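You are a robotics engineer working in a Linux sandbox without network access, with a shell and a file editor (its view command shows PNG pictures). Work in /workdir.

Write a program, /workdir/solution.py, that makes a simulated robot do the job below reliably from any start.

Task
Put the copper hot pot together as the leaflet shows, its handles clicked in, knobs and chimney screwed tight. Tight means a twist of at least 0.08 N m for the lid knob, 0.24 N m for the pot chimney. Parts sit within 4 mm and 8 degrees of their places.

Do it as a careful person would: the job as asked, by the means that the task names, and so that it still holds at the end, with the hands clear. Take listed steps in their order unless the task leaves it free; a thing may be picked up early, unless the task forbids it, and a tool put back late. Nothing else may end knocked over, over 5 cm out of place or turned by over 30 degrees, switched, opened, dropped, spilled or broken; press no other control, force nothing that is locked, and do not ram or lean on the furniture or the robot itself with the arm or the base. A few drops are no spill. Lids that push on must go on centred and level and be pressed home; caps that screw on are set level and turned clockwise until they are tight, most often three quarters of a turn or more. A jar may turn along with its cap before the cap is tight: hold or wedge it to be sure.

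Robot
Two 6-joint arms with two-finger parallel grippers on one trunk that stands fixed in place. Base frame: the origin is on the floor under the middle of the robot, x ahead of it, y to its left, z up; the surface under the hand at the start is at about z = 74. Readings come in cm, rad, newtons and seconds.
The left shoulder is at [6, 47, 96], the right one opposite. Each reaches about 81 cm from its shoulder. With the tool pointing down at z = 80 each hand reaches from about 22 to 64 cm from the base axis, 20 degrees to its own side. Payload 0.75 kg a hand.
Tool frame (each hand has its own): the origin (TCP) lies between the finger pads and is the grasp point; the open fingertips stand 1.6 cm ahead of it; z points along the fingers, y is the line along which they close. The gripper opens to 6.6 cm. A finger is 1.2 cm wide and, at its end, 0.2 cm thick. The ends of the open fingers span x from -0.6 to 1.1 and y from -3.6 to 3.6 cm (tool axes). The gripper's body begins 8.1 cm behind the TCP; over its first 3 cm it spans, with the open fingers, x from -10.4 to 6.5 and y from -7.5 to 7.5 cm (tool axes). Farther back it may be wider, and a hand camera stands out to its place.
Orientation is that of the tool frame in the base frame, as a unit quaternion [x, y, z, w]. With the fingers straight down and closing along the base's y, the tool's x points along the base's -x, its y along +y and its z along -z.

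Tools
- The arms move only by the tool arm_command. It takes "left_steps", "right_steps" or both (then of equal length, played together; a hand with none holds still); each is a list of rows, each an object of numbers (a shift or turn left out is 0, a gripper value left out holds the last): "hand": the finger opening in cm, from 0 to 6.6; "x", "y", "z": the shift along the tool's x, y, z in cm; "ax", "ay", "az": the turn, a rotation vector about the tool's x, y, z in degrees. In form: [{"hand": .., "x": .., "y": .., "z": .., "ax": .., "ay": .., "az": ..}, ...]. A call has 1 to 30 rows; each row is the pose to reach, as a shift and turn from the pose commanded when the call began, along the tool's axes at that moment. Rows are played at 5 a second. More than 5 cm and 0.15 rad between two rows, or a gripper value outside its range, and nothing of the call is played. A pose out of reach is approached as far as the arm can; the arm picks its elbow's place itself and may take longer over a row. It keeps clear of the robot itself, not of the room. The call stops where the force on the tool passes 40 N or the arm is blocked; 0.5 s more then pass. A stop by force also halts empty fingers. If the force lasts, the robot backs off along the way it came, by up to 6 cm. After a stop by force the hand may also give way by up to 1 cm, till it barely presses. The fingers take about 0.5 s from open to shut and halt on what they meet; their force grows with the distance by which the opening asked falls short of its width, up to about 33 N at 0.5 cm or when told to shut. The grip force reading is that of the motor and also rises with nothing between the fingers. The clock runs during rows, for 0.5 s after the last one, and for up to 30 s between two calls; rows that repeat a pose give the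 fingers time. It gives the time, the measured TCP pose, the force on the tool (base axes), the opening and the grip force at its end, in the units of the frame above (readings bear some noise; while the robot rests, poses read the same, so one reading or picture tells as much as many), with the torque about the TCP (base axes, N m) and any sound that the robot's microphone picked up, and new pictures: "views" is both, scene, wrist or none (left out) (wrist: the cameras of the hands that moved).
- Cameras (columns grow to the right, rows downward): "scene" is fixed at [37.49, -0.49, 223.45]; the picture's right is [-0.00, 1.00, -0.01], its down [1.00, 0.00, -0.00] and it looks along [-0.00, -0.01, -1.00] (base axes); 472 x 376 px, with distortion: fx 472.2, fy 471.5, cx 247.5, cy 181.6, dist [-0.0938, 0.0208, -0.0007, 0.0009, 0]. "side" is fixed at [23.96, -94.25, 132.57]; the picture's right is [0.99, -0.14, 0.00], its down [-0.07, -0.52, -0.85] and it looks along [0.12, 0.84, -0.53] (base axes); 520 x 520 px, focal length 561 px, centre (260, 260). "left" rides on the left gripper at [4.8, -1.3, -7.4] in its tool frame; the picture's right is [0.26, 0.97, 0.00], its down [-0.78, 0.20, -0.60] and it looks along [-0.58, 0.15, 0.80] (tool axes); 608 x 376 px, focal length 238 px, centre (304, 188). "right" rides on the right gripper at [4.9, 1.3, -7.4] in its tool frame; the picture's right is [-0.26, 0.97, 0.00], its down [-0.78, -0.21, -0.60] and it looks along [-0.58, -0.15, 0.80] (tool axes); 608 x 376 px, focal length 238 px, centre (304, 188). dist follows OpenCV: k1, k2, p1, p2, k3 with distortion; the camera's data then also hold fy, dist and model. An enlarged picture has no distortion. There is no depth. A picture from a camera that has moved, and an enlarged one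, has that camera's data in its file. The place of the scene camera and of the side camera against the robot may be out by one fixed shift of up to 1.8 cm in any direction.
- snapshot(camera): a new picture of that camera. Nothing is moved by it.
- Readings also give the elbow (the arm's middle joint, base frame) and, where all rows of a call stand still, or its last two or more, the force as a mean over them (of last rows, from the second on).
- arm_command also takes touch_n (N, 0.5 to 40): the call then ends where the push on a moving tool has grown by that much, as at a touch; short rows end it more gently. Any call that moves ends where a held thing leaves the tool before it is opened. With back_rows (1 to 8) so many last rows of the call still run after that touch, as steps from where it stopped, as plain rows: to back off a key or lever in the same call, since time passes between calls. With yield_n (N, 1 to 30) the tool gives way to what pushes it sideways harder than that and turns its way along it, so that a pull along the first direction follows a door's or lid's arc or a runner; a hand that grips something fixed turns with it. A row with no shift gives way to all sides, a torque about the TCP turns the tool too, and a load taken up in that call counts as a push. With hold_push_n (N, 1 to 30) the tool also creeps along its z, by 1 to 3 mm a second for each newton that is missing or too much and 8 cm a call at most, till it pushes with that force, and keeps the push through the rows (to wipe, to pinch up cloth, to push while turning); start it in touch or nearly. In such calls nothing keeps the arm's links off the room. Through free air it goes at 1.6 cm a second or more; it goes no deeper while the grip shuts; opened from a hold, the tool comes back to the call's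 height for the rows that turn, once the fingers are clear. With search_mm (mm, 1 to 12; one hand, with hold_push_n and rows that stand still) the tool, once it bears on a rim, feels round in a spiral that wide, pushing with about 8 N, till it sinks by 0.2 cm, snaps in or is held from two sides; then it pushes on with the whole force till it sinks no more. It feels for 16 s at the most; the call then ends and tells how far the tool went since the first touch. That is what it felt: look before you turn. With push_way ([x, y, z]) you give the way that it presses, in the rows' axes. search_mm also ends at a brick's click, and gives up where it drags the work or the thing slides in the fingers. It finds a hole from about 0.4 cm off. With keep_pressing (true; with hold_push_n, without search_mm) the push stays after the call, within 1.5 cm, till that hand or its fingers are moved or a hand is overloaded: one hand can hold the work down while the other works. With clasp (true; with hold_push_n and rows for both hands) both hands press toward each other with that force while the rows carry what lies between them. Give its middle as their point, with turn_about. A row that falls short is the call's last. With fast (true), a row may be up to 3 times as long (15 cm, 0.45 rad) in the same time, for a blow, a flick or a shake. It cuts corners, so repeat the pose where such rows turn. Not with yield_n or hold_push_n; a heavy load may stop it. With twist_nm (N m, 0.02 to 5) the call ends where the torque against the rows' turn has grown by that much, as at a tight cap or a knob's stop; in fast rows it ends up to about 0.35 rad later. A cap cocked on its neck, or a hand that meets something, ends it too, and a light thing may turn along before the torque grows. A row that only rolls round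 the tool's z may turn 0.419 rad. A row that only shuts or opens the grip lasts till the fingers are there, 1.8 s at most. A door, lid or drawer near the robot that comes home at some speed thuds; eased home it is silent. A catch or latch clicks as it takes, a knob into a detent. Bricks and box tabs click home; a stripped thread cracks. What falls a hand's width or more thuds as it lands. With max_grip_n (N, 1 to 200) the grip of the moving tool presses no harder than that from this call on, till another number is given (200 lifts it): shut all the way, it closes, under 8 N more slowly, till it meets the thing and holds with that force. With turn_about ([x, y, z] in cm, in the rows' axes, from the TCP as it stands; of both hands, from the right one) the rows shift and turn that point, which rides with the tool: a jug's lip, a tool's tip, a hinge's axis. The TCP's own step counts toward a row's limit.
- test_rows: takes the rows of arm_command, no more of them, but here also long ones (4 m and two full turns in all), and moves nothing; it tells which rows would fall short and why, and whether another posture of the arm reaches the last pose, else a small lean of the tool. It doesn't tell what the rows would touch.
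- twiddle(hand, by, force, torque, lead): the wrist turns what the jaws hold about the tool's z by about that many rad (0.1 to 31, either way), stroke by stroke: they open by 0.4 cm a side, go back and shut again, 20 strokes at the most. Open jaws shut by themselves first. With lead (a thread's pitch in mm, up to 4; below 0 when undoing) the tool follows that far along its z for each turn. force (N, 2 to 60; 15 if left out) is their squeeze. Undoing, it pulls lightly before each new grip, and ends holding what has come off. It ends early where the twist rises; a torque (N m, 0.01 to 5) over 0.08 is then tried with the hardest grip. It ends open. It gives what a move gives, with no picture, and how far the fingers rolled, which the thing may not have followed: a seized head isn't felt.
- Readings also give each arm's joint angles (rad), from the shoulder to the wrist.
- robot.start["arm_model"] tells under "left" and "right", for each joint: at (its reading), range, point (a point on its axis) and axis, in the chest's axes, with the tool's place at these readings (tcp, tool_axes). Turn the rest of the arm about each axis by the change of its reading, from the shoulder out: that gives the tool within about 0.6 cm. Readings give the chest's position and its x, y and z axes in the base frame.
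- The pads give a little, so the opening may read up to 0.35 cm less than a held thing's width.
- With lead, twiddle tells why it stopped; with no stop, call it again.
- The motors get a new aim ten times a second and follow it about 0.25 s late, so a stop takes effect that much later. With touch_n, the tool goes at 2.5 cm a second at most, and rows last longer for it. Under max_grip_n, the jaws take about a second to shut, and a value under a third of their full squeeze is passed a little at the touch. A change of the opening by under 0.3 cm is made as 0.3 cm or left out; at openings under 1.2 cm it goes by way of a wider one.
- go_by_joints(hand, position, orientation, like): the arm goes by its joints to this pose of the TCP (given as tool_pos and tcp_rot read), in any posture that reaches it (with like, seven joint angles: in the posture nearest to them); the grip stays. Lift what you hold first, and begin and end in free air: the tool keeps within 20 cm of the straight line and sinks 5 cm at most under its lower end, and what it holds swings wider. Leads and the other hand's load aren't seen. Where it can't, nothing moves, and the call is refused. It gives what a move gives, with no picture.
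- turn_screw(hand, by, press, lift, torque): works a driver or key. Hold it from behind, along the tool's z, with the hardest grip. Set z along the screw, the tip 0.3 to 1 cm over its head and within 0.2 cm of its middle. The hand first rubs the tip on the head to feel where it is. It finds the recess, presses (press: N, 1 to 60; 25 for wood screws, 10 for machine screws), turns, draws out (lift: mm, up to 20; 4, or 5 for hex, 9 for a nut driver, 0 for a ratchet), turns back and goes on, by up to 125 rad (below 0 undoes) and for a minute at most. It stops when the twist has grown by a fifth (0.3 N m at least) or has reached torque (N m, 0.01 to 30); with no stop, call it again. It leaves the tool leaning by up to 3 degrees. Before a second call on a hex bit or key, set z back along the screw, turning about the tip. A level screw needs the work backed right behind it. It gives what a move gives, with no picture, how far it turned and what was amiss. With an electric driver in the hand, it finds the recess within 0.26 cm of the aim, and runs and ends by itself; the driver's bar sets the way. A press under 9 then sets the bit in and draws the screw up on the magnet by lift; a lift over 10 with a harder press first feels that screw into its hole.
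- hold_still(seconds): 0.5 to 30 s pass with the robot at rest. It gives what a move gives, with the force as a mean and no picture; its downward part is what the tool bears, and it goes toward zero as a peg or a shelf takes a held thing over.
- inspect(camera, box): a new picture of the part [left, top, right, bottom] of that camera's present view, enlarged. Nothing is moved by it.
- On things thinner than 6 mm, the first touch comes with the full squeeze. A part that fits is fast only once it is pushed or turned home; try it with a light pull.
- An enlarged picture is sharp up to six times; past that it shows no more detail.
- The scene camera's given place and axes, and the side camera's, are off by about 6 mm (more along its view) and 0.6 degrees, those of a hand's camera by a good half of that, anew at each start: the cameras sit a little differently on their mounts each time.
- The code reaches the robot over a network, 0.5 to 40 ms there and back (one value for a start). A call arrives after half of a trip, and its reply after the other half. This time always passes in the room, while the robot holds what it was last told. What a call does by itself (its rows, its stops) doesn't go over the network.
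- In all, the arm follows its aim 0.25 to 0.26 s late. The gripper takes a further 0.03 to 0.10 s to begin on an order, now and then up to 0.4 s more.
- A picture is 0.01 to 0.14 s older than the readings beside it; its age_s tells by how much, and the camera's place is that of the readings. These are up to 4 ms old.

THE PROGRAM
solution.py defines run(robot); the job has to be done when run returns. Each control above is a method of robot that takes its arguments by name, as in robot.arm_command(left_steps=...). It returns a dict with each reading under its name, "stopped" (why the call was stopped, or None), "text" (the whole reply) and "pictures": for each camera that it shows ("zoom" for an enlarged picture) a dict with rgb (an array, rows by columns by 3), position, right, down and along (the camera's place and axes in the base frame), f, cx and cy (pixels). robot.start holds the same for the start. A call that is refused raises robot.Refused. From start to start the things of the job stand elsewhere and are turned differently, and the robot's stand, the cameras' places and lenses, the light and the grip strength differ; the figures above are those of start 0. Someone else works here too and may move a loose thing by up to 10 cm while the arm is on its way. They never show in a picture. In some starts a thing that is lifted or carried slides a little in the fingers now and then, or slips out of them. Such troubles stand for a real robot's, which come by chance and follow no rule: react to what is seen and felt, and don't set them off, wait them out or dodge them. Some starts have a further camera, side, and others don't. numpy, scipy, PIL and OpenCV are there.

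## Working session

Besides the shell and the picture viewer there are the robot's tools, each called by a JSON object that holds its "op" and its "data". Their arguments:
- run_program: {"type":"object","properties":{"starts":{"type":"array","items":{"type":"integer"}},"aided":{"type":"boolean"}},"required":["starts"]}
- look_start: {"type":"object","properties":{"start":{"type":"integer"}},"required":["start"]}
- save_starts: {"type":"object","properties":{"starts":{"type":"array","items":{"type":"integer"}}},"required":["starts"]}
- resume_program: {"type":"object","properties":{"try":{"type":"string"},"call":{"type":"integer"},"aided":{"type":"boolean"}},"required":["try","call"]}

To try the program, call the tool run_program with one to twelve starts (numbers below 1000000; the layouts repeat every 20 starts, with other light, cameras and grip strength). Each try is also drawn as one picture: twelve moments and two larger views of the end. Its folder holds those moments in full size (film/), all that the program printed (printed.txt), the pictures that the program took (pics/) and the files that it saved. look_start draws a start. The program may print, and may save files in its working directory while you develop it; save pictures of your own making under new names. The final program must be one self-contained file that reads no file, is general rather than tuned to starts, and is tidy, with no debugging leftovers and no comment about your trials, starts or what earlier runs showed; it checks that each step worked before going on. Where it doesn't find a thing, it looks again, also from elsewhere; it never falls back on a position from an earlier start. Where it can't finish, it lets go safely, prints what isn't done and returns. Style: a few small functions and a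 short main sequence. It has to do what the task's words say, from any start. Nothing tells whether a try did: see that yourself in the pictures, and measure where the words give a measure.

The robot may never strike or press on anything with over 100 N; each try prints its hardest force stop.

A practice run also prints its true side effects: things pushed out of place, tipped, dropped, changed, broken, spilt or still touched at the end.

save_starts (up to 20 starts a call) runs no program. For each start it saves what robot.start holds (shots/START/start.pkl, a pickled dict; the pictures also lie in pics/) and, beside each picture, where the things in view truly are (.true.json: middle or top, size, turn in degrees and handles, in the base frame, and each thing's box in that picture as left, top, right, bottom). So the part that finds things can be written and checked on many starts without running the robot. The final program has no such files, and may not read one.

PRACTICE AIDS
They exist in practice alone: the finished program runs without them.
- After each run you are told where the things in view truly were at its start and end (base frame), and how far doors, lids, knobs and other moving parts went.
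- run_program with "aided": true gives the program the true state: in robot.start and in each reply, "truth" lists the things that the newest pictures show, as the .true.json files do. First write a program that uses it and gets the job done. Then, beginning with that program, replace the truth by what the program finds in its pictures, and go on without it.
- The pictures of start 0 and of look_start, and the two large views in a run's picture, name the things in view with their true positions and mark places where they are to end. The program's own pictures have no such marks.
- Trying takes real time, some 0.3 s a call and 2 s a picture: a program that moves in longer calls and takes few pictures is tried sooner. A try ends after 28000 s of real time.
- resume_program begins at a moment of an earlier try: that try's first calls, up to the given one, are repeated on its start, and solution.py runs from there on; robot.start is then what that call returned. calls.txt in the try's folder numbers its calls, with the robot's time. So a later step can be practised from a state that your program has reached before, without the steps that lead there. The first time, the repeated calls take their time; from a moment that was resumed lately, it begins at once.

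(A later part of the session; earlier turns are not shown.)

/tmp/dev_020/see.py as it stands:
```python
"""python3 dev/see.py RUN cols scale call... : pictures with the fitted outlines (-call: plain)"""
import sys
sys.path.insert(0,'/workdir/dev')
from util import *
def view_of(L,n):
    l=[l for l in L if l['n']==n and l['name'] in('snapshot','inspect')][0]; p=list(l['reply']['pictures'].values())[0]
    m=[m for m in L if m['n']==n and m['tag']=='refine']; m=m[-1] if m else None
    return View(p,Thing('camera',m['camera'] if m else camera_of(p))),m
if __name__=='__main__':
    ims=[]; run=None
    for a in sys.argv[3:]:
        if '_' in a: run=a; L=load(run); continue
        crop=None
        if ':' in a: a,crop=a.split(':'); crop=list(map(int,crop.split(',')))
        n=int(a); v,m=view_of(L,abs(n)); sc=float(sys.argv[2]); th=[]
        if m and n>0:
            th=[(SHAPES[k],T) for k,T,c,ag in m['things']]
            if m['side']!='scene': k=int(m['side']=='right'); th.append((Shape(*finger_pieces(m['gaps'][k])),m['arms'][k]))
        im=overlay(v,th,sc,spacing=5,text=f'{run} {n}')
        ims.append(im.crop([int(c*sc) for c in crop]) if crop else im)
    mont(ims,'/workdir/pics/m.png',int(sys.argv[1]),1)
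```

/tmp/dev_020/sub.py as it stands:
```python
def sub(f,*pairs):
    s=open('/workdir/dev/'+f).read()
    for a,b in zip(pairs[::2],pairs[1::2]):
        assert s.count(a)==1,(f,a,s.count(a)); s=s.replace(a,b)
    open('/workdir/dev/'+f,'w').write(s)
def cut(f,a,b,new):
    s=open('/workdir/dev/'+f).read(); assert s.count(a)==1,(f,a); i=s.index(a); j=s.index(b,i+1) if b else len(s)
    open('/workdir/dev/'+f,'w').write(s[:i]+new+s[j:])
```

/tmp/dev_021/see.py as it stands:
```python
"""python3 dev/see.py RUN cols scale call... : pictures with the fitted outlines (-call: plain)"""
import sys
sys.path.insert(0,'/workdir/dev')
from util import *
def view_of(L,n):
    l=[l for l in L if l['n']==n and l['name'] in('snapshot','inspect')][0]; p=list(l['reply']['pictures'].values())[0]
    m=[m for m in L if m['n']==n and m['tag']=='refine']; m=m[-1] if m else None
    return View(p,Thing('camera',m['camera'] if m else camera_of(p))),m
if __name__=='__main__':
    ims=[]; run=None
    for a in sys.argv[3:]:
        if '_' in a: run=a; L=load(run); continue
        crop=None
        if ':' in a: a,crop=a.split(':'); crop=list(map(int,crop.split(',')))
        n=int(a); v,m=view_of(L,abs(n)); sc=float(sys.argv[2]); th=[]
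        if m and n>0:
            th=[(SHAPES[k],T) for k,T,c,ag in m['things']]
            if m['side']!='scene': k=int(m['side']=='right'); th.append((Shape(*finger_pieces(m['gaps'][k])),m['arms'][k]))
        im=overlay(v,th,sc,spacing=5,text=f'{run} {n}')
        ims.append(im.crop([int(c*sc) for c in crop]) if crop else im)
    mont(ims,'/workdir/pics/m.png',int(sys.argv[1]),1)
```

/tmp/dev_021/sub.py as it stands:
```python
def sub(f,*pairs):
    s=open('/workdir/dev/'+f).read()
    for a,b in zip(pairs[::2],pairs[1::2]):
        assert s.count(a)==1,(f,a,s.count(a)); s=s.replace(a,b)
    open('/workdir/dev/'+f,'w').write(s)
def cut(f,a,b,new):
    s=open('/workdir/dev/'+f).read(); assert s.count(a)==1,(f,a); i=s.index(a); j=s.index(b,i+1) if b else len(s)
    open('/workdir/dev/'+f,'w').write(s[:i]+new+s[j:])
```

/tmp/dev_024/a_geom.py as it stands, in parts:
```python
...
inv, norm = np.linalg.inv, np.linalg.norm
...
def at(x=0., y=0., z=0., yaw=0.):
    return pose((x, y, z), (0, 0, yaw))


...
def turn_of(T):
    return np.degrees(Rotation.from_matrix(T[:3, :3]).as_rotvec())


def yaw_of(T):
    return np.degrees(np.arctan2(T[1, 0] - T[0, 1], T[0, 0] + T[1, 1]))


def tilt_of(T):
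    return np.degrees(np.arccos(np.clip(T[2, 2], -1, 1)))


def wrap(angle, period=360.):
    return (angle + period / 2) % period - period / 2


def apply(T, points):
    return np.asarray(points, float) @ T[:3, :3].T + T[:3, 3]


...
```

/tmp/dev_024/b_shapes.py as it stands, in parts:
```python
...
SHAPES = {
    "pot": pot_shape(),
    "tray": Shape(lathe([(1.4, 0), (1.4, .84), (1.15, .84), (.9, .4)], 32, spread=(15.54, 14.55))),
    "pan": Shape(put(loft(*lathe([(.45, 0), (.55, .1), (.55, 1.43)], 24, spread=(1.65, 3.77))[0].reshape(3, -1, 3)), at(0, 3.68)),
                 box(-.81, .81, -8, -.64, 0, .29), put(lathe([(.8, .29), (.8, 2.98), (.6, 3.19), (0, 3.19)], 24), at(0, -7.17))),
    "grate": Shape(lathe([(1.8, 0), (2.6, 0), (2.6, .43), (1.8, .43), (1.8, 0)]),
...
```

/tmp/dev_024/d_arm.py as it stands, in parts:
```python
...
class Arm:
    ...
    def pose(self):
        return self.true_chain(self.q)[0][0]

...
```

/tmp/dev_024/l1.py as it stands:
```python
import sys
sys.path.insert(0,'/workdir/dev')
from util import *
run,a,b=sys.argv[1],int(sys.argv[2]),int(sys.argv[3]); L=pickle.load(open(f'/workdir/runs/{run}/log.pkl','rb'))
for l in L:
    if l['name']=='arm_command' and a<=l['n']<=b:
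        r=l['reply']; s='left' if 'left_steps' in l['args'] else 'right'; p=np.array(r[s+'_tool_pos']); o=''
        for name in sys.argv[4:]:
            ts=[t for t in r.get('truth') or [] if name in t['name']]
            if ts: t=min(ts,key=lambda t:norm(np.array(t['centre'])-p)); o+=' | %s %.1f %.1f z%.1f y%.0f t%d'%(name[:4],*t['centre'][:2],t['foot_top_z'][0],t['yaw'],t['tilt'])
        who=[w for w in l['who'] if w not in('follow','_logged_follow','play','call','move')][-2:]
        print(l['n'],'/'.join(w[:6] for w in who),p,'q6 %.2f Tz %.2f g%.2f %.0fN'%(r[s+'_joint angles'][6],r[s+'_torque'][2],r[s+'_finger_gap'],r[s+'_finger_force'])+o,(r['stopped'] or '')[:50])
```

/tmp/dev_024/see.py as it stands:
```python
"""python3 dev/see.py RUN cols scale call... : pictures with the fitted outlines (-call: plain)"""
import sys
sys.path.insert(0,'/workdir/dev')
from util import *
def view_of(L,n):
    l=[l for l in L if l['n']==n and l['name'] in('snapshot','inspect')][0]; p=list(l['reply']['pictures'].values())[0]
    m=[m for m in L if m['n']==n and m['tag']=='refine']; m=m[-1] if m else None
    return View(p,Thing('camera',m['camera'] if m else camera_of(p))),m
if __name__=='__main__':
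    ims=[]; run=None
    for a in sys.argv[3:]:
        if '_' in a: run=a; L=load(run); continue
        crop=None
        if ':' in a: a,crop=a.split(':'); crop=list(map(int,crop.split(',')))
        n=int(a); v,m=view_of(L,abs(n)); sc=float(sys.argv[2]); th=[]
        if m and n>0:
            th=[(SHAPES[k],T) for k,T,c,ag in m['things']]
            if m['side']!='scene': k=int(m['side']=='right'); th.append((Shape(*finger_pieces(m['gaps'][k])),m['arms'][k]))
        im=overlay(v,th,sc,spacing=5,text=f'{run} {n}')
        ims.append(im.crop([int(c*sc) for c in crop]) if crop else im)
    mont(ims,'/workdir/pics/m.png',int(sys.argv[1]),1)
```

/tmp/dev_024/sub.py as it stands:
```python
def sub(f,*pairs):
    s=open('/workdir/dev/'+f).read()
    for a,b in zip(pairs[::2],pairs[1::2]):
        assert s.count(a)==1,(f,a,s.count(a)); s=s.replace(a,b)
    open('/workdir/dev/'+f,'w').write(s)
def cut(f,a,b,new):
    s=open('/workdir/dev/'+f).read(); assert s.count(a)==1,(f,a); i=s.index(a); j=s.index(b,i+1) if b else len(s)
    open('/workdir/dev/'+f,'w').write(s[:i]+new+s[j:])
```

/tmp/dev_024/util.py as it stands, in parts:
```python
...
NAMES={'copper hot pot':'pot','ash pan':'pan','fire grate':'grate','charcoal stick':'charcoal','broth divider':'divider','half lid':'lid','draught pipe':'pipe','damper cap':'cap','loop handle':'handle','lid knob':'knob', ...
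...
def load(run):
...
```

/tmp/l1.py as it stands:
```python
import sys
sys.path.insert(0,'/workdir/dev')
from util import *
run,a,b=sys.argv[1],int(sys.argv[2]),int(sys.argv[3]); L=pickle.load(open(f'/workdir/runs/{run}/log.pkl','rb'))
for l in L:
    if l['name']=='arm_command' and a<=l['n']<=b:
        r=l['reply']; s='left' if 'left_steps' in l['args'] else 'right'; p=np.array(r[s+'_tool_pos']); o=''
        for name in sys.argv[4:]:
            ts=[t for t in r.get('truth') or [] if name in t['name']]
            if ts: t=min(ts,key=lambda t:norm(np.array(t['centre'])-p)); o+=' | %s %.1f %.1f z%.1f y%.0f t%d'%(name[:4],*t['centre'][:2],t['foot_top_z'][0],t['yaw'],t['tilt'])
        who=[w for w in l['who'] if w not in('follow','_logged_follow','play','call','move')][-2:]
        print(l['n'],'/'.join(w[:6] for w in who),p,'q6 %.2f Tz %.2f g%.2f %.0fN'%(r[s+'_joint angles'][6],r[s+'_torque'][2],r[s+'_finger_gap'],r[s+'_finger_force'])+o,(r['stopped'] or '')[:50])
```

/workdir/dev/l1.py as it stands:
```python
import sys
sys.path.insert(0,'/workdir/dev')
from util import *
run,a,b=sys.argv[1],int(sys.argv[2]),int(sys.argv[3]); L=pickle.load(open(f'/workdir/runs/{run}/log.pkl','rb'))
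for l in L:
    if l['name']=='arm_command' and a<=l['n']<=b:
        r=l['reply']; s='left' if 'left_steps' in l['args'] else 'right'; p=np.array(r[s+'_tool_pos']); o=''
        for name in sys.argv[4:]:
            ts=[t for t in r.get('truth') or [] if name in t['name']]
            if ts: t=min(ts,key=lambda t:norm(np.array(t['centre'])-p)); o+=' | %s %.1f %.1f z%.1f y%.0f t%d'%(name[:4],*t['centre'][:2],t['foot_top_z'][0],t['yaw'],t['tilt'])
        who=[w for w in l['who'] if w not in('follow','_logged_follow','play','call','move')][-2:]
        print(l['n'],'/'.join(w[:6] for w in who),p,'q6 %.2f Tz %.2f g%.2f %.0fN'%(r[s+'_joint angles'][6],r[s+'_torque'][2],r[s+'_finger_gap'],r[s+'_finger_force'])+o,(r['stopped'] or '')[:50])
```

```bash
cd /workdir; cat > /tmp/l3.py <<'E'
import sys
sys.path.insert(0,'/workdir/dev')
from util import *
for run in sys.argv[1:]:
    L=pickle.load(open(f'/workdir/runs/{run}/log.pkl','rb')); last=None; out=''
    for i,l in enumerate(L):
        if l['name']=='arm_command': last=l
        if l['tag']=='press':
            r=last['reply']; s='left' if 'left_steps' in last['args'] else 'right'; p=np.array(r[s+'_tool_pos'])
            ts=[t for t in r.get('truth') or [] if 'handle' in t['name']]; t=min(ts,key=lambda t:norm(np.array(t['centre'])-p)) if ts else None
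            if l['force']==6: out+=f"\n {run[-3:]} {last['n']} q6 {r[s+'_joint angles'][6]:.1f} pitch {180-tilt_of(pose(turn=Rotation.from_quat(r[s+'_tcp_rot']).as_rotvec(degrees=True))):.0f}:"
            out+=f" | {l['force']} F{r[s+'_ft_force'][2]:.0f} z{p[2]:.2f} "+(f"{t['foot_top_z'][0]:.1f} t{t['tilt']:.0f}" if t else '')+(' SNAP' if l['clicked'] else '')
    print(out,end='')
E
python3 /tmp/l3.py $(cd runs; ls -d 024*)
```

```text
 100 388 q6 -2.6 pitch 16: | 6 F10 z89.97 83.7 t2 | 12 F8 z89.96 83.6 t3 | 18 F12 z89.49 83.6 t3 | 24 F6 z89.33 83.6 t3 | 30 F13 z88.76 83.6 t3
 100 454 q6 1.6 pitch 3: | 6 F10 z89.82 83.7 t1 | 12 F10 z89.80 83.6 t3 | 18 F11 z88.84 83.6 t3 | 24 F4 z88.78 83.6 t4 | 30 F6 z88.57 83.6 t4
 101 418 q6 0.3 pitch 9: | 6 F12 z90.01 83.7 t1 | 12 F11 z89.95 83.6 t3 | 18 F17 z89.84 83.6 t3 | 24 F20 z89.79 83.6 t3 | 30 F18 z88.32 83.6 t3
 101 484 q6 1.6 pitch 2: | 6 F15 z89.88 83.6 t0 SNAP
 102 383 q6 1.6 pitch 1: | 6 F12 z89.98 83.6 t2 | 12 F9 z89.68 83.6 t3 | 18 F6 z88.50 83.5 t2 SNAP
 102 532 q6 1.6 pitch 2: | 6 F13 z89.77 83.6 t3 | 12 F11 z89.76 83.6 t3 | 18 F14 z89.64 83.6 t3 | 24 F6 z88.89 83.6 t4 | 30 F10 z88.82 83.6 t4
 103 369 q6 0.3 pitch 9: | 6 F15 z89.52 83.7 t1 | 12 F6 z89.47 83.6 t3 | 18 F12 z89.48 83.6 t3 | 24 F15 z88.05 83.6 t3 | 30 F8 z88.00 83.6 t3
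 103 437 q6 1.6 pitch 2: | 6 F14 z89.38 83.7 t1 | 12 F7 z89.38 83.7 t3 | 18 F10 z89.36 83.7 t3 | 24 F17 z88.31 83.6 t2 SNAP
 104 399 q6 0.5 pitch 9: | 6 F11 z90.45 83.6 t0 SNAP
 104 464 q6 1.6 pitch 4: | 6 F16 z90.17 83.7 t0 | 12 F18 z90.09 83.6 t0 SNAP
 105 367 q6 0.4 pitch 7: | 6 F14 z89.58 83.6 t0 SNAP
 105 429 q6 1.5 pitch 3: | 6 F12 z89.84 83.7 t2 | 12 F8 z89.84 83.7 t2 | 18 F14 z89.79 83.6 t2 | 24 F17 z89.70 83.6 t1 SNAP
 106 408 q6 0.4 pitch 8: | 6 F14 z90.14 83.7 t0 | 12 F9 z90.05 83.6 t0 SNAP
 106 475 q6 1.6 pitch 2: | 6 F13 z89.90 83.7 t0 | 12 F14 z89.80 83.6 t1 SNAP
 107 430 q6 2.1 pitch 4: | 6 F18 z90.03 83.6 t0 SNAP
 107 524 q6 1.5 pitch 4: | 6 F13 z90.15 83.6 t0 SNAP
 108 402 q6 0.3 pitch 7: | 6 F8 z89.53 83.7 t1 | 12 F9 z89.50 83.6 t2 | 18 F14 z89.46 83.6 t3 | 24 F20 z89.42 83.6 t3 | 30 F10 z88.59 83.6 t3
 108 472 q6 1.6 pitch 1: | 6 F6 z89.49 83.7 t2 | 12 F4 z89.49 83.7 t2 | 18 F8 z89.47 83.7 t2 | 24 F8 z89.48 83.7 t3 | 30 F14 z89.48 83.7 t3
 109 429 q6 2.3 pitch 3: | 6 F13 z90.26 83.7 t2 | 12 F15 z90.24 83.7 t2 | 18 F15 z89.85 83.6 t0 SNAP
 109 515 q6 1.6 pitch 4: | 6 F10 z90.15 83.7 t2 | 12 F16 z90.11 83.7 t0 | 18 F18 z89.93 83.6 t0 SNAP
 111 379 q6 0.3 pitch 16: | 6 F6 z89.82 83.7 t0 | 12 F14 z89.71 83.6 t0 SNAP
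 111 457 q6 1.6 pitch 1: | 6 F1 z89.64 83.8 t1 | 12 F2 z89.50 83.7 t3 | 18 F16 z89.35 83.6 t0 SNAP
```

```bash
cd /workdir; python3 - <<'E'
import pickle,numpy as np
np.set_printoptions(precision=2,suppress=True,linewidth=170)
for run in ('100','102','103','108'):
    L=pickle.load(open(f'/workdir/runs/024_start{run}/log.pkl','rb'))
    for l in L[::-1]:
        ts=[t for t in (l.get('reply') or {}).get('truth') or [] if 'handle' in t['name']]
        if len(ts)==2: print(run,l['n'],[(t['foot_top_z'],t['tilt']) for t in ts]); break
L=pickle.load(open(f'/workdir/runs/024_start102/log.pkl','rb'))
print([(l['n'],l['kind'],l['cost']) for l in L if l['tag']=='plan' and l['n']>380])
L=pickle.load(open(f'/workdir/runs/024_start100/log.pkl','rb'))
print([(l['n'],l['off']) for l in L if l['tag']=='press'])
E
python3 dev/l1.py 024_start102 391 520 "hot pot" | grep -E "take/grip|let_go/grip|slide_|walk" | awk '!/walk/ || NR%5==0' | cut -c1-130
```

```text
100 1103 [([83.7, 89.5], 0), ([83.7, 89.5], 0)]
102 717 [([83.6, 89.3], 0), ([83.7, 89.5], 0)]
103 1010 [([83.7, 89.5], 0), ([83.6, 89.3], 0)]
108 1116 [([83.7, 89.5], 0), ([83.7, 89.5], 0)]
[(391, 'handle', array([6134.94])), (507, 'handle', array([2.13])), (518, 'handle', array([2.14])), (542, 'lid', array([3.53, 5.46])), (596, 'lid', array([  1.52, 475.24])), (608, 'lid', array([   1.51, 5617.63])), (634, 'lid', array([2220.13])), (673, 'lid', array([1.28])), (684, 'lid', array([1.26])), (703, 'knob', array([1049.62, 5496.72])), (703, 'knob', array([1049.62, 5496.72])), (713, 'knob', array([ 828.01, 5484.64])), (716, 'knob', array([ 635.41, 5471.81])), (717, 'knob', array([ 677.92, 5472.87]))]
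[(388, array([-0.09, -0.14, -0.05])), (389, array([ 0.03, -0.23, -0.06])), (390, array([ 0.42, -0.26, -0.53])), (391, array([ 0.74, -0.36, -0.68])), (392, array([ 1.3 , -0.44, -1.25])), (454, array([-0.06, -0.08,  0.1 ])), (455, array([-0.09,  0.07,  0.08])), (456, array([ 0.05,  0.28, -0.87])), (457, array([ 0.04,  0.3 , -0.93])), (458, array([ 0.02,  0.55, -1.14]))]
401 take/grip [ 32.88 -13.16  89.06] q6 0.74 Tz -0.02 g5.97 23N | hot  33.1 -13.6 z74.0 y114 t0 
405 slide_/walk_r [ 32.47 -12.57  89.24] q6 0.17 Tz -0.01 g6.01 23N | hot  32.8 -13.2 z73.8 y148 t2 
410 slide_/walk_r [ 33.77 -13.32  89.09] q6 -0.64 Tz -0.04 g5.97 23N | hot  33.8 -13.7 z74.0 y-169 t1 
416 slide_/walk_r [ 31.96 -13.89  89.07] q6 -1.20 Tz -0.08 g5.97 23N | hot  32.2 -14.2 z74.0 y-135 t1 
421 slide_/walk_r [ 33.92 -12.48  88.93] q6 -1.95 Tz -0.10 g5.97 23N | hot  34.0 -13.0 z74.0 y-92 t0 
427 move_p/slide_ [ 32.9  -13.46  89.2 ] q6 -2.38 Tz 0.06 g5.97 23N | hot  33.1 -14.3 z73.8 y-66 t2 
429 slide_/let_go [ 32.91 -13.49  89.2 ] q6 -2.38 Tz 0.04 g5.97 23N | hot  33.1 -14.3 z73.8 y-66 t2 
430 let_go/grip [ 33.09 -13.69  89.17] q6 -2.38 Tz 0.03 g6.60 0N | hot  33.1 -14.5 z74.0 y-66 t0 
431 slide_/let_go [ 32.92 -13.58  93.25] q6 -2.38 Tz 0.02 g6.60 0N | hot  33.1 -14.5 z74.0 y-66 t0 
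432 let_go/grip [ 32.93 -13.55  93.3 ] q6 -2.38 Tz 0.06 g6.60 0N | hot  33.1 -14.5 z74.0 y-66 t0 
442 take/grip [ 33.   -14.11  89.06] q6 -0.33 Tz 0.00 g5.97 23N | hot  33.1 -14.5 z74.0 y-66 t0 
443 move_p/slide_ [ 32.63 -13.58  89.32] q6 -0.29 Tz -0.07 g5.97 23N | hot  33.0 -14.3 z73.8 y-66 t2 
445 move_p/slide_ [ 32.43 -13.06  89.58] q6 -0.25 Tz 0.02 g5.97 23N | hot  32.8 -14.1 z73.6 y-66 t4 
447 slide_/let_go [ 32.38 -13.18  89.54] q6 -0.25 Tz 0.09 g5.97 23N | hot  32.8 -14.1 z73.6 y-66 t4 
448 let_go/grip [ 32.74 -13.38  89.55] q6 -0.25 Tz 0.04 g6.60 0N | hot  33.1 -14.5 z74.0 y-66 t0 
449 slide_/let_go [ 32.48 -13.1   93.57] q6 -0.26 Tz 0.03 g6.60 0N | hot  33.1 -14.5 z74.0 y-66 t0 
450 let_go/grip [ 32.51 -13.09  93.67] q6 -0.26 Tz 0.03 g6.60 0N | hot  33.1 -14.5 z74.0 y-66 t0 
460 take/grip [ 32.86 -13.74  89.08] q6 2.32 Tz 0.01 g6.01 23N | hot  33.1 -14.5 z74.0 y-66 t0 
461 move_p/slide_ [ 32.39 -13.15  89.35] q6 2.37 Tz 0.07 g5.97 23N | hot  32.9 -14.2 z73.7 y-66 t2 
463 slide_/let_go [ 32.47 -13.37  89.26] q6 2.37 Tz 0.08 g6.01 23N | hot  32.9 -14.3 z73.8 y-66 t1 
464 let_go/grip [ 32.46 -13.22  89.26] q6 2.37 Tz 0.01 g6.60 0N | hot  33.1 -14.4 z74.0 y-65 t0 
465 slide_/let_go [ 32.16 -13.08  93.25] q6 2.36 Tz 0.02 g6.60 0N | hot  33.1 -14.4 z74.0 y-65 t0 
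466 let_go/grip [ 32.19 -13.04  93.32] q6 2.36 Tz -0.02 g6.60 0N | hot  33.1 -14.4 z74.0 y-65 t0 
478 take/grip [ 32.97 -13.91  89.14] q6 0.72 Tz 0.01 g5.97 22N | hot  33.1 -14.4 z74.0 y-66 t0 
479 move_p/slide_ [ 32.72 -13.54  89.33] q6 0.75 Tz 0.13 g5.97 23N | hot  33.0 -14.2 z73.8 y-65 t1 
481 move_p/slide_ [ 32.42 -13.17  89.48] q6 0.78 Tz 0.06 g5.97 23N | hot  32.8 -14.0 z73.7 y-65 t3 
483 slide_/let_go [ 32.63 -13.33  89.43] q6 0.78 Tz -0.09 g6.01 23N | hot  32.9 -14.1 z73.9 y-66 t2 
484 let_go/grip [ 32.59 -13.48  89.46] q6 0.78 Tz 0.01 g6.60 0N | hot  33.0 -14.3 z74.0 y-66 t0 
485 slide_/let_go [ 32.35 -13.22  93.59] q6 0.78 Tz 0.05 g6.60 0N | hot  33.0 -14.3 z74.0 y-66 t0 
486 let_go/grip [ 32.37 -13.15  93.66] q6 0.78 Tz 0.05 g6.60 0N | hot  33.0 -14.3 z74.0 y-66 t0 
496 take/grip [ 32.83 -13.86  89.08] q6 0.20 Tz -0.01 g5.97 23N | hot  33.0 -14.3 z74.0 y-66 t0 
497 move_p/slide_ [ 32.6  -13.53  89.27] q6 0.24 Tz -0.01 g5.97 23N | hot  32.9 -14.2 z73.9 y-66 t1 
499 move_p/slide_ [ 32.32 -13.21  89.42] q6 0.28 Tz 0.03 g5.97 23N | hot  32.8 -14.0 z73.7 y-66 t3 
501 move_p/slide_ [ 32.09 -12.91  89.57] q6 0.30 Tz 0.00 g5.97 23N | hot  32.6 -13.8 z73.6 y-66 t4 
503 slide_/let_go [ 32.17 -13.07  89.53] q6 0.31 Tz 0.06 g6.01 23N | hot  32.6 -13.9 z73.7 y-66 t3 
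504 let_go/grip [ 32.52 -13.37  89.52] q6 0.30 Tz -0.04 g6.60 0N | hot  32.9 -14.3 z74.0 y-66 t0 
505 slide_/let_go [ 32.25 -13.07  93.62] q6 0.30 Tz 0.03 g6.60 0N | hot  32.9 -14.3 z74.0 y-66 t0 
506 let_go/grip [ 32.26 -13.04  93.67] q6 0.30 Tz 0.01 g6.60 0N | hot  32.9 -14.3 z74.0 y-66 t0 
516 take/grip [50.92 29.29 80.72] q6 0.43 Tz 0.01 g0.69 23N | hot  32.9 -14.3 z74.0 y-66 t0 
```

```bash
cd /workdir; cat > dev/pecks.py <<'E'
"""python3 dev/pecks.py RUN a b name : pecks with the truth in the pot's frame"""
import sys
sys.path.insert(0,'/workdir/dev')
from util import *
run,a,b,name=sys.argv[1],int(sys.argv[2]),int(sys.argv[3]),sys.argv[4]; L=pickle.load(open(f'/workdir/runs/{run}/log.pkl','rb')); last=None; ref=None
for l in L:
    if l['name']=='arm_command': last=l
    if l['name'] in('inspect','snapshot'): pic=l
    if l['tag']=='refine': ref=l
    if l['tag'] in('peck','placed') and a<=l['n']<=b:
        s='left' if 'left_steps' in last['args'] else 'right'; p=np.array(last['reply'][s+'_tool_pos']); tr=pic['reply'].get('truth') or last['reply']['truth']
        pot=[t for t in tr if 'hot pot' in t['name']]; ts=[t for t in tr if name in t['name']]; o=''
        if pot and ts:
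            P=at(*pot[0]['centre'][:2],74,pot[0]['yaw']); t=min(ts,key=lambda t:norm(np.array(t['centre'])-p))
            o=f"true {apply(inv(P),t['centre'])[:2]} z{np.array(t['foot_top_z'])-74} yaw {wrap(t['yaw']-pot[0]['yaw']):.0f} t{t['tilt']} potT{pot[0]['tilt']}"
        kind=NAMES[t['name']] if ts else ''; P=[T for k,T,c,g in ref['things'] if k=='pot'][0]
        k,T,c,g=min([x for x in ref['things'] if x[0]==kind],key=lambda x:norm(x[1][:3,3]+x[1][:3,:3]@SHAPES[kind].middle-p))
        E=inv(P)@T
        print(l['n'],l['tag'],'%.2f'%l.get('height',0),'est',apply(E,SHAPES[kind].middle)[:2],'z%.2f'%E[2,3],'yaw%.1f'%yaw_of(E),'tilt',turn_of(inv(at(yaw=yaw_of(E)))@E)[:2],'ag %.2f'%(g or 0),'|',o)
E
python3 dev/pecks.py 024_start103 446 700 "half lid"; python3 dev/pecks.py 024_start100 464 540 "half lid";  python3 dev/pecks.py 024_start101 936 1110 "chimney" | cut -c1-150 | sed -n '1,4p;12,14p'
```

```text
474 peck 0.30 est [ 0.16 -5.07] z11.70 yaw-0.2 tilt [-0.08 -0.41] ag 0.54 | true [ 0.19 -5.07] z[11.5 14.6] yaw 0 t0 potT0
479 placed 0.00 est [ 0.12 -5.06] z11.57 yaw-0.0 tilt [-0.42  0.25] ag 0.57 | true [ 0.19 -5.07] z[11.5 14.6] yaw 0 t0 potT0
511 peck 0.33 est [0.13 5.08] z11.75 yaw179.9 tilt [-0.25  0.18] ag 0.92 | true [0.17 5.1 ] z[11.5 14.6] yaw 179 t0 potT0
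526 peck 0.83 est [0.42 5.3 ] z12.15 yaw179.7 tilt [-0.32  0.89] ag 0.46 | true [0.46 5.39] z[11.5 15.3] yaw 178 t2 potT0
541 peck 0.37 est [0.14 5.1 ] z11.78 yaw-180.0 tilt [-0.07  0.38] ag 0.91 | true [0.17 5.1 ] z[11.5 14.6] yaw 179 t0 potT0
553 peck 0.44 est [0.07 5.1 ] z11.81 yaw179.7 tilt [-0.16  0.59] ag 0.90 | true [0.17 5.1 ] z[11.5 14.6] yaw 179 t0 potT0
561 peck 0.45 est [0.17 5.07] z11.84 yaw179.8 tilt [-0.08  0.53] ag 0.89 | true [0.26 5.05] z[11.5 14.6] yaw 178 t0 potT0
576 peck 0.40 est [0.16 5.11] z11.81 yaw179.9 tilt [0.02 0.37] ag 0.86 | true [0.22 5.18] z[11.5 14.6] yaw 178 t0 potT0
591 peck 0.41 est [0.16 5.03] z11.79 yaw-179.8 tilt [-0.23  0.56] ag 0.92 | true [0.26 5.05] z[11.5 14.6] yaw 179 t0 potT0
601 peck 0.99 est [0.25 5.41] z12.29 yaw-179.9 tilt [0.06 1.01] ag 0.67 | true [0.37 5.44] z[12.  15.1] yaw 177 t0 potT0
614 peck 0.44 est [0.11 5.08] z11.82 yaw-180.0 tilt [-0.06  0.62] ag 0.91 | true [0.31 5.13] z[11.5 14.6] yaw 178 t0 potT0
629 peck 0.85 est [0.39 5.33] z12.15 yaw-179.9 tilt [-0.39  0.95] ag 0.46 | true [0.36 5.4 ] z[11.5 15.3] yaw 178 t2 potT0
644 peck 0.81 est [0.19 5.22] z12.13 yaw180.0 tilt [-0.35  0.85] ag 0.37 | true [0.32 5.31] z[11.5 15.2] yaw 178 t2 potT0
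659 peck 0.62 est [0.35 5.07] z11.95 yaw179.9 tilt [-0.   0.9] ag 0.82 | true [0.27 5.23] z[11.5 15.2] yaw 179 t2 potT0
681 peck 0.89 est [0.38 5.22] z12.18 yaw-179.4 tilt [0.15 1.14] ag 0.61 | true [0.27 5.23] z[11.2 15.5] yaw 175 t4 potT0
696 peck 0.79 est [0.34 5.21] z12.13 yaw-179.9 tilt [-0.02  0.8 ] ag 0.80 | true [0.32 5.31] z[11.3 15.5] yaw 178 t4 potT0
494 peck 0.23 est [ 0.05 -5.11] z11.66 yaw-0.2 tilt [ 0.27 -0.3 ] ag 0.65 | true [-0.08 -5.19] z[11.5 14.6] yaw -1 t0 potT0
499 placed 0.00 est [ 0.04 -5.11] z11.54 yaw-0.5 tilt [-0.02  0.55] ag 0.65 | true [-0.08 -5.19] z[11.5 14.6] yaw -1 t0 potT0
532 peck 0.28 est [0.17 4.99] z11.67 yaw179.9 tilt [0.13 0.49] ag 0.87 | true [0.22 5.01] z[11.5 14.6] yaw 179 t0 potT0
537 placed 0.00 est [0.1  5.07] z11.66 yaw179.9 tilt [-0.21 -0.24] ag 0.85 | true [0.17 5.14] z[11.5 14.6] yaw 179 t0 potT0Traceback (most recent call last):
  File "/workdir/dev/pecks.py", line 17, in <module>
    k,T,c,g=min([x for x in ref['things'] if x[0]==kind],key=lambda x:norm(x[1][:3,3]+x[1][:3,:3]@SHAPES[kind].middle-p))
            ~~~^^^^^^^^^^^^^^^^^^^^^^^^^^^^^^^^^^^^^^^^^^^^^^^^^^^^^^^^^^^^^^^^^^^^^^^^^^^^^^^^^^^^^^^^^^^^^^^^^^^^^^^^^^
ValueError: min() iterable argument is empty
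```

```bash
cd /workdir; python3 - <<'E'
import sys; sys.path.insert(0,'dev')
from sub import *
sub('pecks.py',"tr=pic['reply'].get('truth') or last['reply']['truth']","tr=(pic['reply'].get('truth') or [])+(last['reply'].get('truth') or [])","kind=NAMES[t['name']] if ts else ''","kind=[v for k,v in NAMES.items() if name in k][0]")
E
python3 dev/pecks.py 024_start101 936 1110 "chimney" | cut -c1-150; python3 dev/see.py 3 1 024_start101 $(python3 - <<'E'
import pickle
L=pickle.load(open('/workdir/runs/024_start101/log.pkl','rb'))
ns=[l['n'] for l in L if l['name'] in('inspect','snapshot') and 946<l['n']<1105 and 'lower_in' in l['who']]
print(ns[0],ns[2],ns[5])
E
)
```

```text
963 peck 0.88 est [-0.15 -0.17] z14.24 yaw149.9 tilt [ 0.5  -0.36] ag 0.68 | 
970 peck 1.00 est [-0.1  -0.18] z14.37 yaw150.1 tilt [ 0.4  -0.46] ag 0.62 | 
978 peck 0.98 est [-0.1  -0.18] z14.33 yaw149.9 tilt [ 0.64 -0.48] ag 0.63 | 
989 peck 0.98 est [-0.04 -0.13] z14.33 yaw149.9 tilt [ 0.57 -0.43] ag 0.65 | 
1001 peck 0.98 est [-0.05 -0.14] z14.34 yaw150.1 tilt [ 0.48 -0.39] ag 0.65 | 
1009 peck 0.99 est [-0.04 -0.13] z14.34 yaw150.0 tilt [ 0.71 -0.51] ag 0.66 | 
1021 peck 0.96 est [-0.09 -0.14] z14.35 yaw150.0 tilt [ 0.17 -0.23] ag 0.67 | 
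1036 peck 0.99 est [-0.04 -0.09] z14.33 yaw149.9 tilt [ 0.61 -0.57] ag 0.68 | 
1051 peck 0.92 est [-0.03 -0.12] z14.32 yaw149.8 tilt [ 0.02 -0.01] ag 0.68 | 
1063 peck 1.09 est [ 0.03 -0.08] z14.44 yaw149.9 tilt [ 0.53 -0.56] ag 0.65 | 
1073 peck 1.15 est [-0.33  0.43] z14.50 yaw149.7 tilt [ 0.4  -0.77] ag 0.53 | 
1083 peck 0.95 est [-0.1  -0.11] z14.33 yaw150.0 tilt [-0.1  -0.23] ag 0.69 | 
1099 peck 0.68 est [0.01 0.03] z14.06 yaw-105.1 tilt [-0.22  0.1 ] ag 0.65 | 
```

View /workdir/pics/m.png

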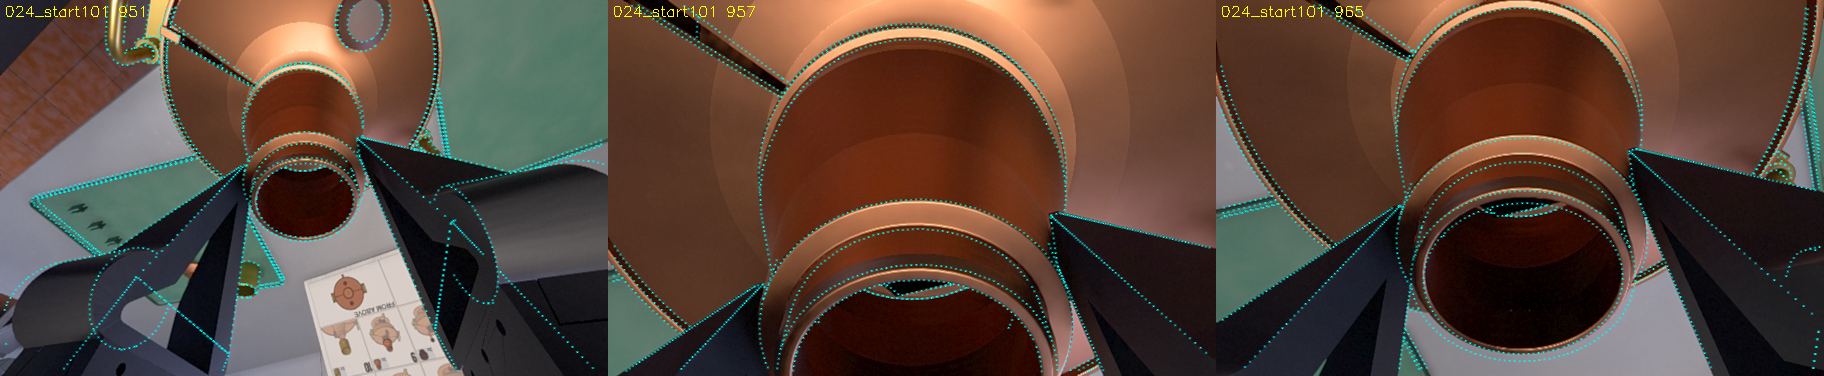

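```bash
cd /workdir; python3 - <<'E'
import sys
sys.path.insert(0,'/workdir/dev')
from util import *
for run,a,b in (('024_start101',936,1104),('024_start100',910,945)):
  L=pickle.load(open(f'/workdir/runs/{run}/log.pkl','rb')); last=None
  for l in L:
    if l['name']=='arm_command': last=l
    if l['name'] in('inspect','snapshot'): pic=l
    if l['tag']=='refine' and a<l['n']<b and l['side']=='right' and (l['n']<972 or l['n']>1080):
        r=last['reply']; C=[x for x in l['things'] if x[0]=='chimney'][0]; P=[x for x in l['things'] if x[0]=='pot'][0]; A=l['arms'][1]
        print(l['n'],pic['who'][-4][:8],'read',np.array(r['right_tool_pos']),'est-read',A[:3,3]-r['right_tool_pos'],'chim in hand',(inv(A)@C[1])[:3,3],'%.2f'%(C[3] or 0),'pot',P[1][:3,3],'%.2f'%(P[3] or 0))
E
```

```text
940 take read [ 49.72 -32.31  84.91] est-read [0.25 0.58 0.2 ] chim in hand [ 0.04  0.01 10.57] 0.81 pot [33.79 -6.33 73.86] 0.00
942 take read [ 49.67 -32.31  83.24] est-read [0.23 0.55 0.17] chim in hand [-0.03  0.06  8.85] 0.74 pot [33.79 -6.33 73.85] 0.00
947 lift read [ 49.52 -32.37  83.64] est-read [0.24 0.56 0.15] chim in hand [-0.07 -0.03  6.43] 0.80 pot [33.79 -6.33 73.85] 0.00
951 lower_in read [33.87 -6.97 96.45] est-read [-0.26  0.65  0.22] chim in hand [-0.07 -0.04  6.43] 0.78 pot [33.78 -6.35 73.83] 0.73
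953 lower_in read [33.82 -7.12 95.23] est-read [-0.25  0.73  0.21] chim in hand [-0.07 -0.03  6.43] 0.73 pot [33.79 -6.38 73.84] 0.81
957 line_up read [33.87 -7.14 94.75] est-read [-0.23  0.69  0.2 ] chim in hand [-0.07 -0.02  6.42] 0.68 pot [33.79 -6.39 73.84] 0.68
961 line_up read [33.87 -7.03 94.81] est-read [-0.22  0.67  0.19] chim in hand [-0.07 -0.02  6.42] 0.68 pot [33.8  -6.39 73.84] 0.73
963 lower_in read [33.91 -6.89 94.35] est-read [-0.22  0.71  0.15] chim in hand [-0.07 -0.02  6.42] 0.68 pot [33.79 -6.39 73.84] 0.77
965 lower_in read [33.87 -6.8  94.9 ] est-read [-0.21  0.68  0.16] chim in hand [-0.03 -0.03  6.42] 0.59 pot [33.79 -6.39 73.82] 0.78
968 line_up read [33.86 -7.04 94.86] est-read [-0.23  0.7   0.14] chim in hand [-0.03 -0.03  6.43] 0.64 pot [33.79 -6.39 73.82] 0.78
970 lower_in read [33.88 -6.86 94.45] est-read [-0.22  0.69  0.16] chim in hand [-0.03 -0.04  6.43] 0.62 pot [33.79 -6.4  73.82] 0.76
1081 line_up read [33.74 -6.8  94.83] est-read [-0.26  0.75  0.07] chim in hand [ 0.21 -0.09  6.43] 0.65 pot [33.82 -6.42 73.69] 0.73
1083 lower_in read [33.93 -6.8  94.42] est-read [-0.26  0.79  0.04] chim in hand [ 0.21 -0.09  6.44] 0.69 pot [33.82 -6.42 73.69] 0.72
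1090 lower_in read [34.42 -6.88 96.36] est-read [-0.4   0.64  0.18] chim in hand [ 0.24 -0.09  6.46] 0.72 pot [33.73 -6.26 73.98] 0.80
1093 lower_in read [34.18 -6.86 95.35] est-read [-0.4   0.64  0.16] chim in hand [ 0.25 -0.08  6.47] 0.66 pot [33.75 -6.26 73.99] 0.80
1097 line_up read [34.09 -7.06 94.81] est-read [-0.35  0.68  0.21] chim in hand [ 0.25 -0.07  6.46] 0.58 pot [33.76 -6.25 73.99] 0.58
1099 lower_in read [34.05 -7.06 94.34] est-read [-0.32  0.68  0.18] chim in hand [ 0.26 -0.07  6.47] 0.65 pot [33.77 -6.24 73.99] 0.77
1103 screw read [34.1  -7.08 94.4 ] est-read [-0.32  0.58  0.18] chim in hand [0.04 0.06 6.54] 0.71 pot [33.83 -6.28 73.97] 0.77
914 take read [ 44.5  -32.51  85.11] est-read [-0.07  0.37 -0.15] chim in hand [ 0.23 -0.19 10.63] 0.79 pot [30.56 -7.72 73.96] 0.60
917 take read [ 44.65 -32.51  83.45] est-read [-0.1   0.38 -0.17] chim in hand [ 0.2  -0.03  8.94] 0.69 pot [30.56 -7.72 73.95] 0.00
924 lift read [ 44.7  -32.7   83.86] est-read [-0.12  0.41 -0.17] chim in hand [0.09 0.01 6.6 ] 0.70 pot [30.56 -7.72 73.95] 0.00
928 lower_in read [30.7  -8.3  97.15] est-read [-0.21  0.73 -0.25] chim in hand [0.1  0.01 6.61] 0.68 pot [30.56 -7.73 73.97] 0.66
930 lower_in read [30.71 -8.26 96.13] est-read [-0.2   0.72 -0.3 ] chim in hand [0.1  0.01 6.61] 0.62 pot [30.56 -7.73 73.98] 0.74
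934 line_up read [30.79 -8.29 95.64] est-read [-0.2   0.7  -0.31] chim in hand [0.11 0.01 6.61] 0.60 pot [30.56 -7.73 73.98] 0.55
936 lower_in read [30.75 -8.28 94.93] est-read [-0.21  0.74 -0.29] chim in hand [0.11 0.01 6.61] 0.65 pot [30.56 -7.72 73.98] 0.63
940 screw read [30.71 -8.27 94.95] est-read [-0.2   0.55 -0.31] chim in hand [0.06 0.07 6.6 ] 0.69 pot [30.55 -7.78 73.99] 0.86
```

```bash
cd /workdir; python3 dev/l1.py 024_start104 366 398 handle | cut -c1-150 | grep -v "line_u"; python3 dev/l1.py 024_start107 36 58 "hot pot" "ash pan" | cut -c1-170 | grep -v take/reach; python3 dev/l1.py 024_start110 18 32 "hot pot" | cut -c1-150; python3 dev/see.py 3 .9 024_start110 -25 -32 29
```

```text
366 take/reach [41.82 40.64 83.14] q6 0.21 Tz 0.01 g6.57 0N | hand 42.4 40.3 z74.4 y-92 t0 
368 take/reach [41.78 40.57 83.19] q6 0.21 Tz -0.02 g2.57 0N | hand 42.4 40.3 z74.4 y-92 t0 
369 take/reach [42.21 40.62 80.8 ] q6 0.23 Tz -0.06 g2.57 0N | hand 42.4 40.3 z74.4 y-92 t0 
370 take/grip [42.22 40.61 80.78] q6 0.22 Tz -0.09 g0.66 33N | hand 42.4 40.3 z74.4 y-92 t1 
371 fetch/lift [42.28 40.51 83.81] q6 0.21 Tz 0.00 g0.00 26N | hand 42.4 40.3 z74.4 y-92 t0 stopped in row 6 (left hand): the held thing left 
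372 back_o/grip [42.27 40.51 83.81] q6 0.21 Tz -0.02 g1.20 0N | hand 42.4 40.3 z74.4 y-92 t0 
373 recove/back_o [41.67 40.37 87.65] q6 0.21 Tz 0.05 g1.20 0N | hand 42.4 40.3 z74.4 y-92 t0 
374 back_o/grip [41.68 40.3  87.8 ] q6 0.20 Tz -0.03 g6.60 0N | hand 42.4 40.3 z74.4 y-92 t0 
376 park/travel [ 10.01  27.42 105.24] q6 -0.20 Tz -0.03 g6.60 0N | hand 42.4 40.3 z74.4 y-92 t0 
379 take/travel [41.63 40.65 84.81] q6 0.20 Tz -0.02 g6.60 0N | hand 42.4 40.3 z74.4 y-92 t0 
381 take/reach [41.83 40.59 83.06] q6 0.24 Tz 0.04 g6.60 0N | hand 42.4 40.3 z74.4 y-92 t0 
383 take/reach [41.78 40.55 83.09] q6 0.22 Tz -0.03 g2.60 0N | hand 42.4 40.3 z74.4 y-92 t0 
384 take/reach [42.17 40.55 80.73] q6 0.23 Tz 0.04 g2.60 0N | hand 42.4 40.3 z74.4 y-92 t0 
385 take/grip [42.21 40.57 80.72] q6 0.23 Tz 0.01 g0.66 33N | hand 42.4 40.3 z74.4 y-92 t1 
386 fetch/lift [42.21 40.44 83.69] q6 0.22 Tz 0.00 g0.66 33N | hand 42.5 40.2 z77.4 y-92 t1 
388 lower_/travel [37.79  5.36 95.07] q6 0.43 Tz -0.04 g0.66 33N | hand 37.7 4.8 z88.1 y-122 t3 
389 lower_/travel [37.84  5.24 93.4 ] q6 0.44 Tz 0.00 g0.66 33N | hand 37.8 4.7 z86.4 y-121 t3 
391 lower_/reach [38.01  5.37 92.22] q6 0.44 Tz 0.04 g0.66 33N | hand 37.9 4.8 z85.2 y-122 t2 
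397 <genex/sinks [37.94  5.42 91.01] q6 0.45 Tz -0.03 g0.66 33N | hand 38.0 4.7 z84.2 y-122 t1 
36 move_p/slide_ [34.63 -0.6  88.96] q6 -0.95 Tz 0.17 g5.97 31N | hot  35.0 -0.1 z74.0 y-174 t0 | ash  32.5 26.5 z74.4 y180 t0 
38 slide_/let_go [34.7  -0.73 88.92] q6 -0.94 Tz -0.12 g5.97 31N | hot  35.0 -0.2 z74.0 y-175 t0 | ash  32.5 26.5 z74.4 y180 t0 
39 let_go/grip [34.68 -0.71 88.93] q6 -0.95 Tz 0.12 g6.59 0N | hot  35.0 -0.2 z74.0 y-175 t0 | ash  32.5 26.5 z74.4 y180 t0 
40 slide_/let_go [34.22 -3.17 91.99] q6 -0.94 Tz -0.12 g6.59 0N | hot  35.0 -0.2 z74.0 y-175 t0 | ash  32.5 26.5 z74.4 y180 t0 
41 let_go/grip [34.21 -3.2  91.99] q6 -0.94 Tz -0.13 g6.59 0N | hot  35.0 -0.2 z74.0 y-175 t0 | ash  32.5 26.5 z74.4 y180 t0 
43 park/travel [34.24 -3.27 92.91] q6 -0.91 Tz -0.13 g6.59 0N | hot  35.0 -0.2 z74.0 y-175 t0 | ash  32.5 26.5 z74.4 y180 t0 
44 park/travel [ 11.33 -26.79 105.  ] q6 -0.21 Tz 0.01 g6.59 0N | hot  35.0 -0.2 z74.0 y-175 t0 | ash  32.5 26.5 z74.4 y180 t0 
45 take/travel [33.39 35.45 91.49] q6 -2.02 Tz -0.19 g6.59 0N | hot  35.0 -0.2 z74.0 y-175 t0 | ash  32.5 26.5 z74.4 y180 t0 
46 take/travel [33.51 35.77 81.39] q6 -2.25 Tz -0.14 g6.59 0N | hot  35.0 -0.2 z74.0 y-175 t0 | ash  32.5 26.5 z74.4 y180 t0 
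53 take/grip [33.04 34.37 77.64] q6 -2.36 Tz -0.12 g1.47 31N | hot  35.0 -0.2 z74.0 y-175 t0 | ash  32.5 26.5 z74.4 y-180 t0 
54 fetch/lift [33.12 34.38 80.63] q6 -2.25 Tz 0.16 g1.47 31N | hot  35.0 -0.2 z74.0 y-175 t0 | ash  32.6 26.6 z77.2 y-180 t0 
56 slide_/travel [32.94 32.17 81.1 ] q6 -2.11 Tz 0.08 g0.00 24N | hot  35.0 -0.2 z74.0 y-175 t0 | ash  32.9 27.3 z74.4 y178 t0 stopped in row 2 (left hand): the held thin
57 back_o/grip [32.93 32.19 81.09] q6 -2.11 Tz 0.05 g1.20 0N | hot  35.0 -0.2 z74.0 y-175 t0 | ash  32.9 27.3 z74.4 y178 t0 
58 recove/back_o [33.21 33.56 84.67] q6 -2.04 Tz 0.19 g1.20 0N | hot  35.0 -0.2 z74.0 y-175 t0 | ash  32.9 27.3 z74.4 y178 t0 
19 take/travel [51.46  4.82 93.06] q6 -0.61 Tz -0.19 g6.59 0N | hot  59.1 -3.7 z74.0 y-171 t0 
21 park/travel [ 10.91  26.64 105.09] q6 -0.21 Tz -0.01 g6.59 0N | hot  59.1 -3.7 z74.0 y-171 t0 
24 take/travel [58.32 -6.73 91.14] q6 -1.05 Tz 0.11 g6.59 0N | hot  59.1 -3.7 z74.0 y-171 t0 
26 park/travel [57.59 -7.32 93.08] q6 -1.01 Tz 0.12 g6.59 0N | hot  59.1 -3.7 z74.0 y-171 t0 
27 park/travel [ 11.63 -28.1  104.57] q6 -0.33 Tz 0.05 g6.59 0N | hot  59.1 -3.7 z74.0 y-171 t0 
28 park/travel [ 11.69 -27.81 105.11] q6 -0.34 Tz 0.00 g6.59 0N | hot  59.1 -3.7 z74.0 y-171 t0 
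31 take/travel [58.41 -7.05 91.46] q6 -1.06 Tz 0.14 g6.59 0N | hot  59.1 -3.7 z74.0 y-171 t0 
```

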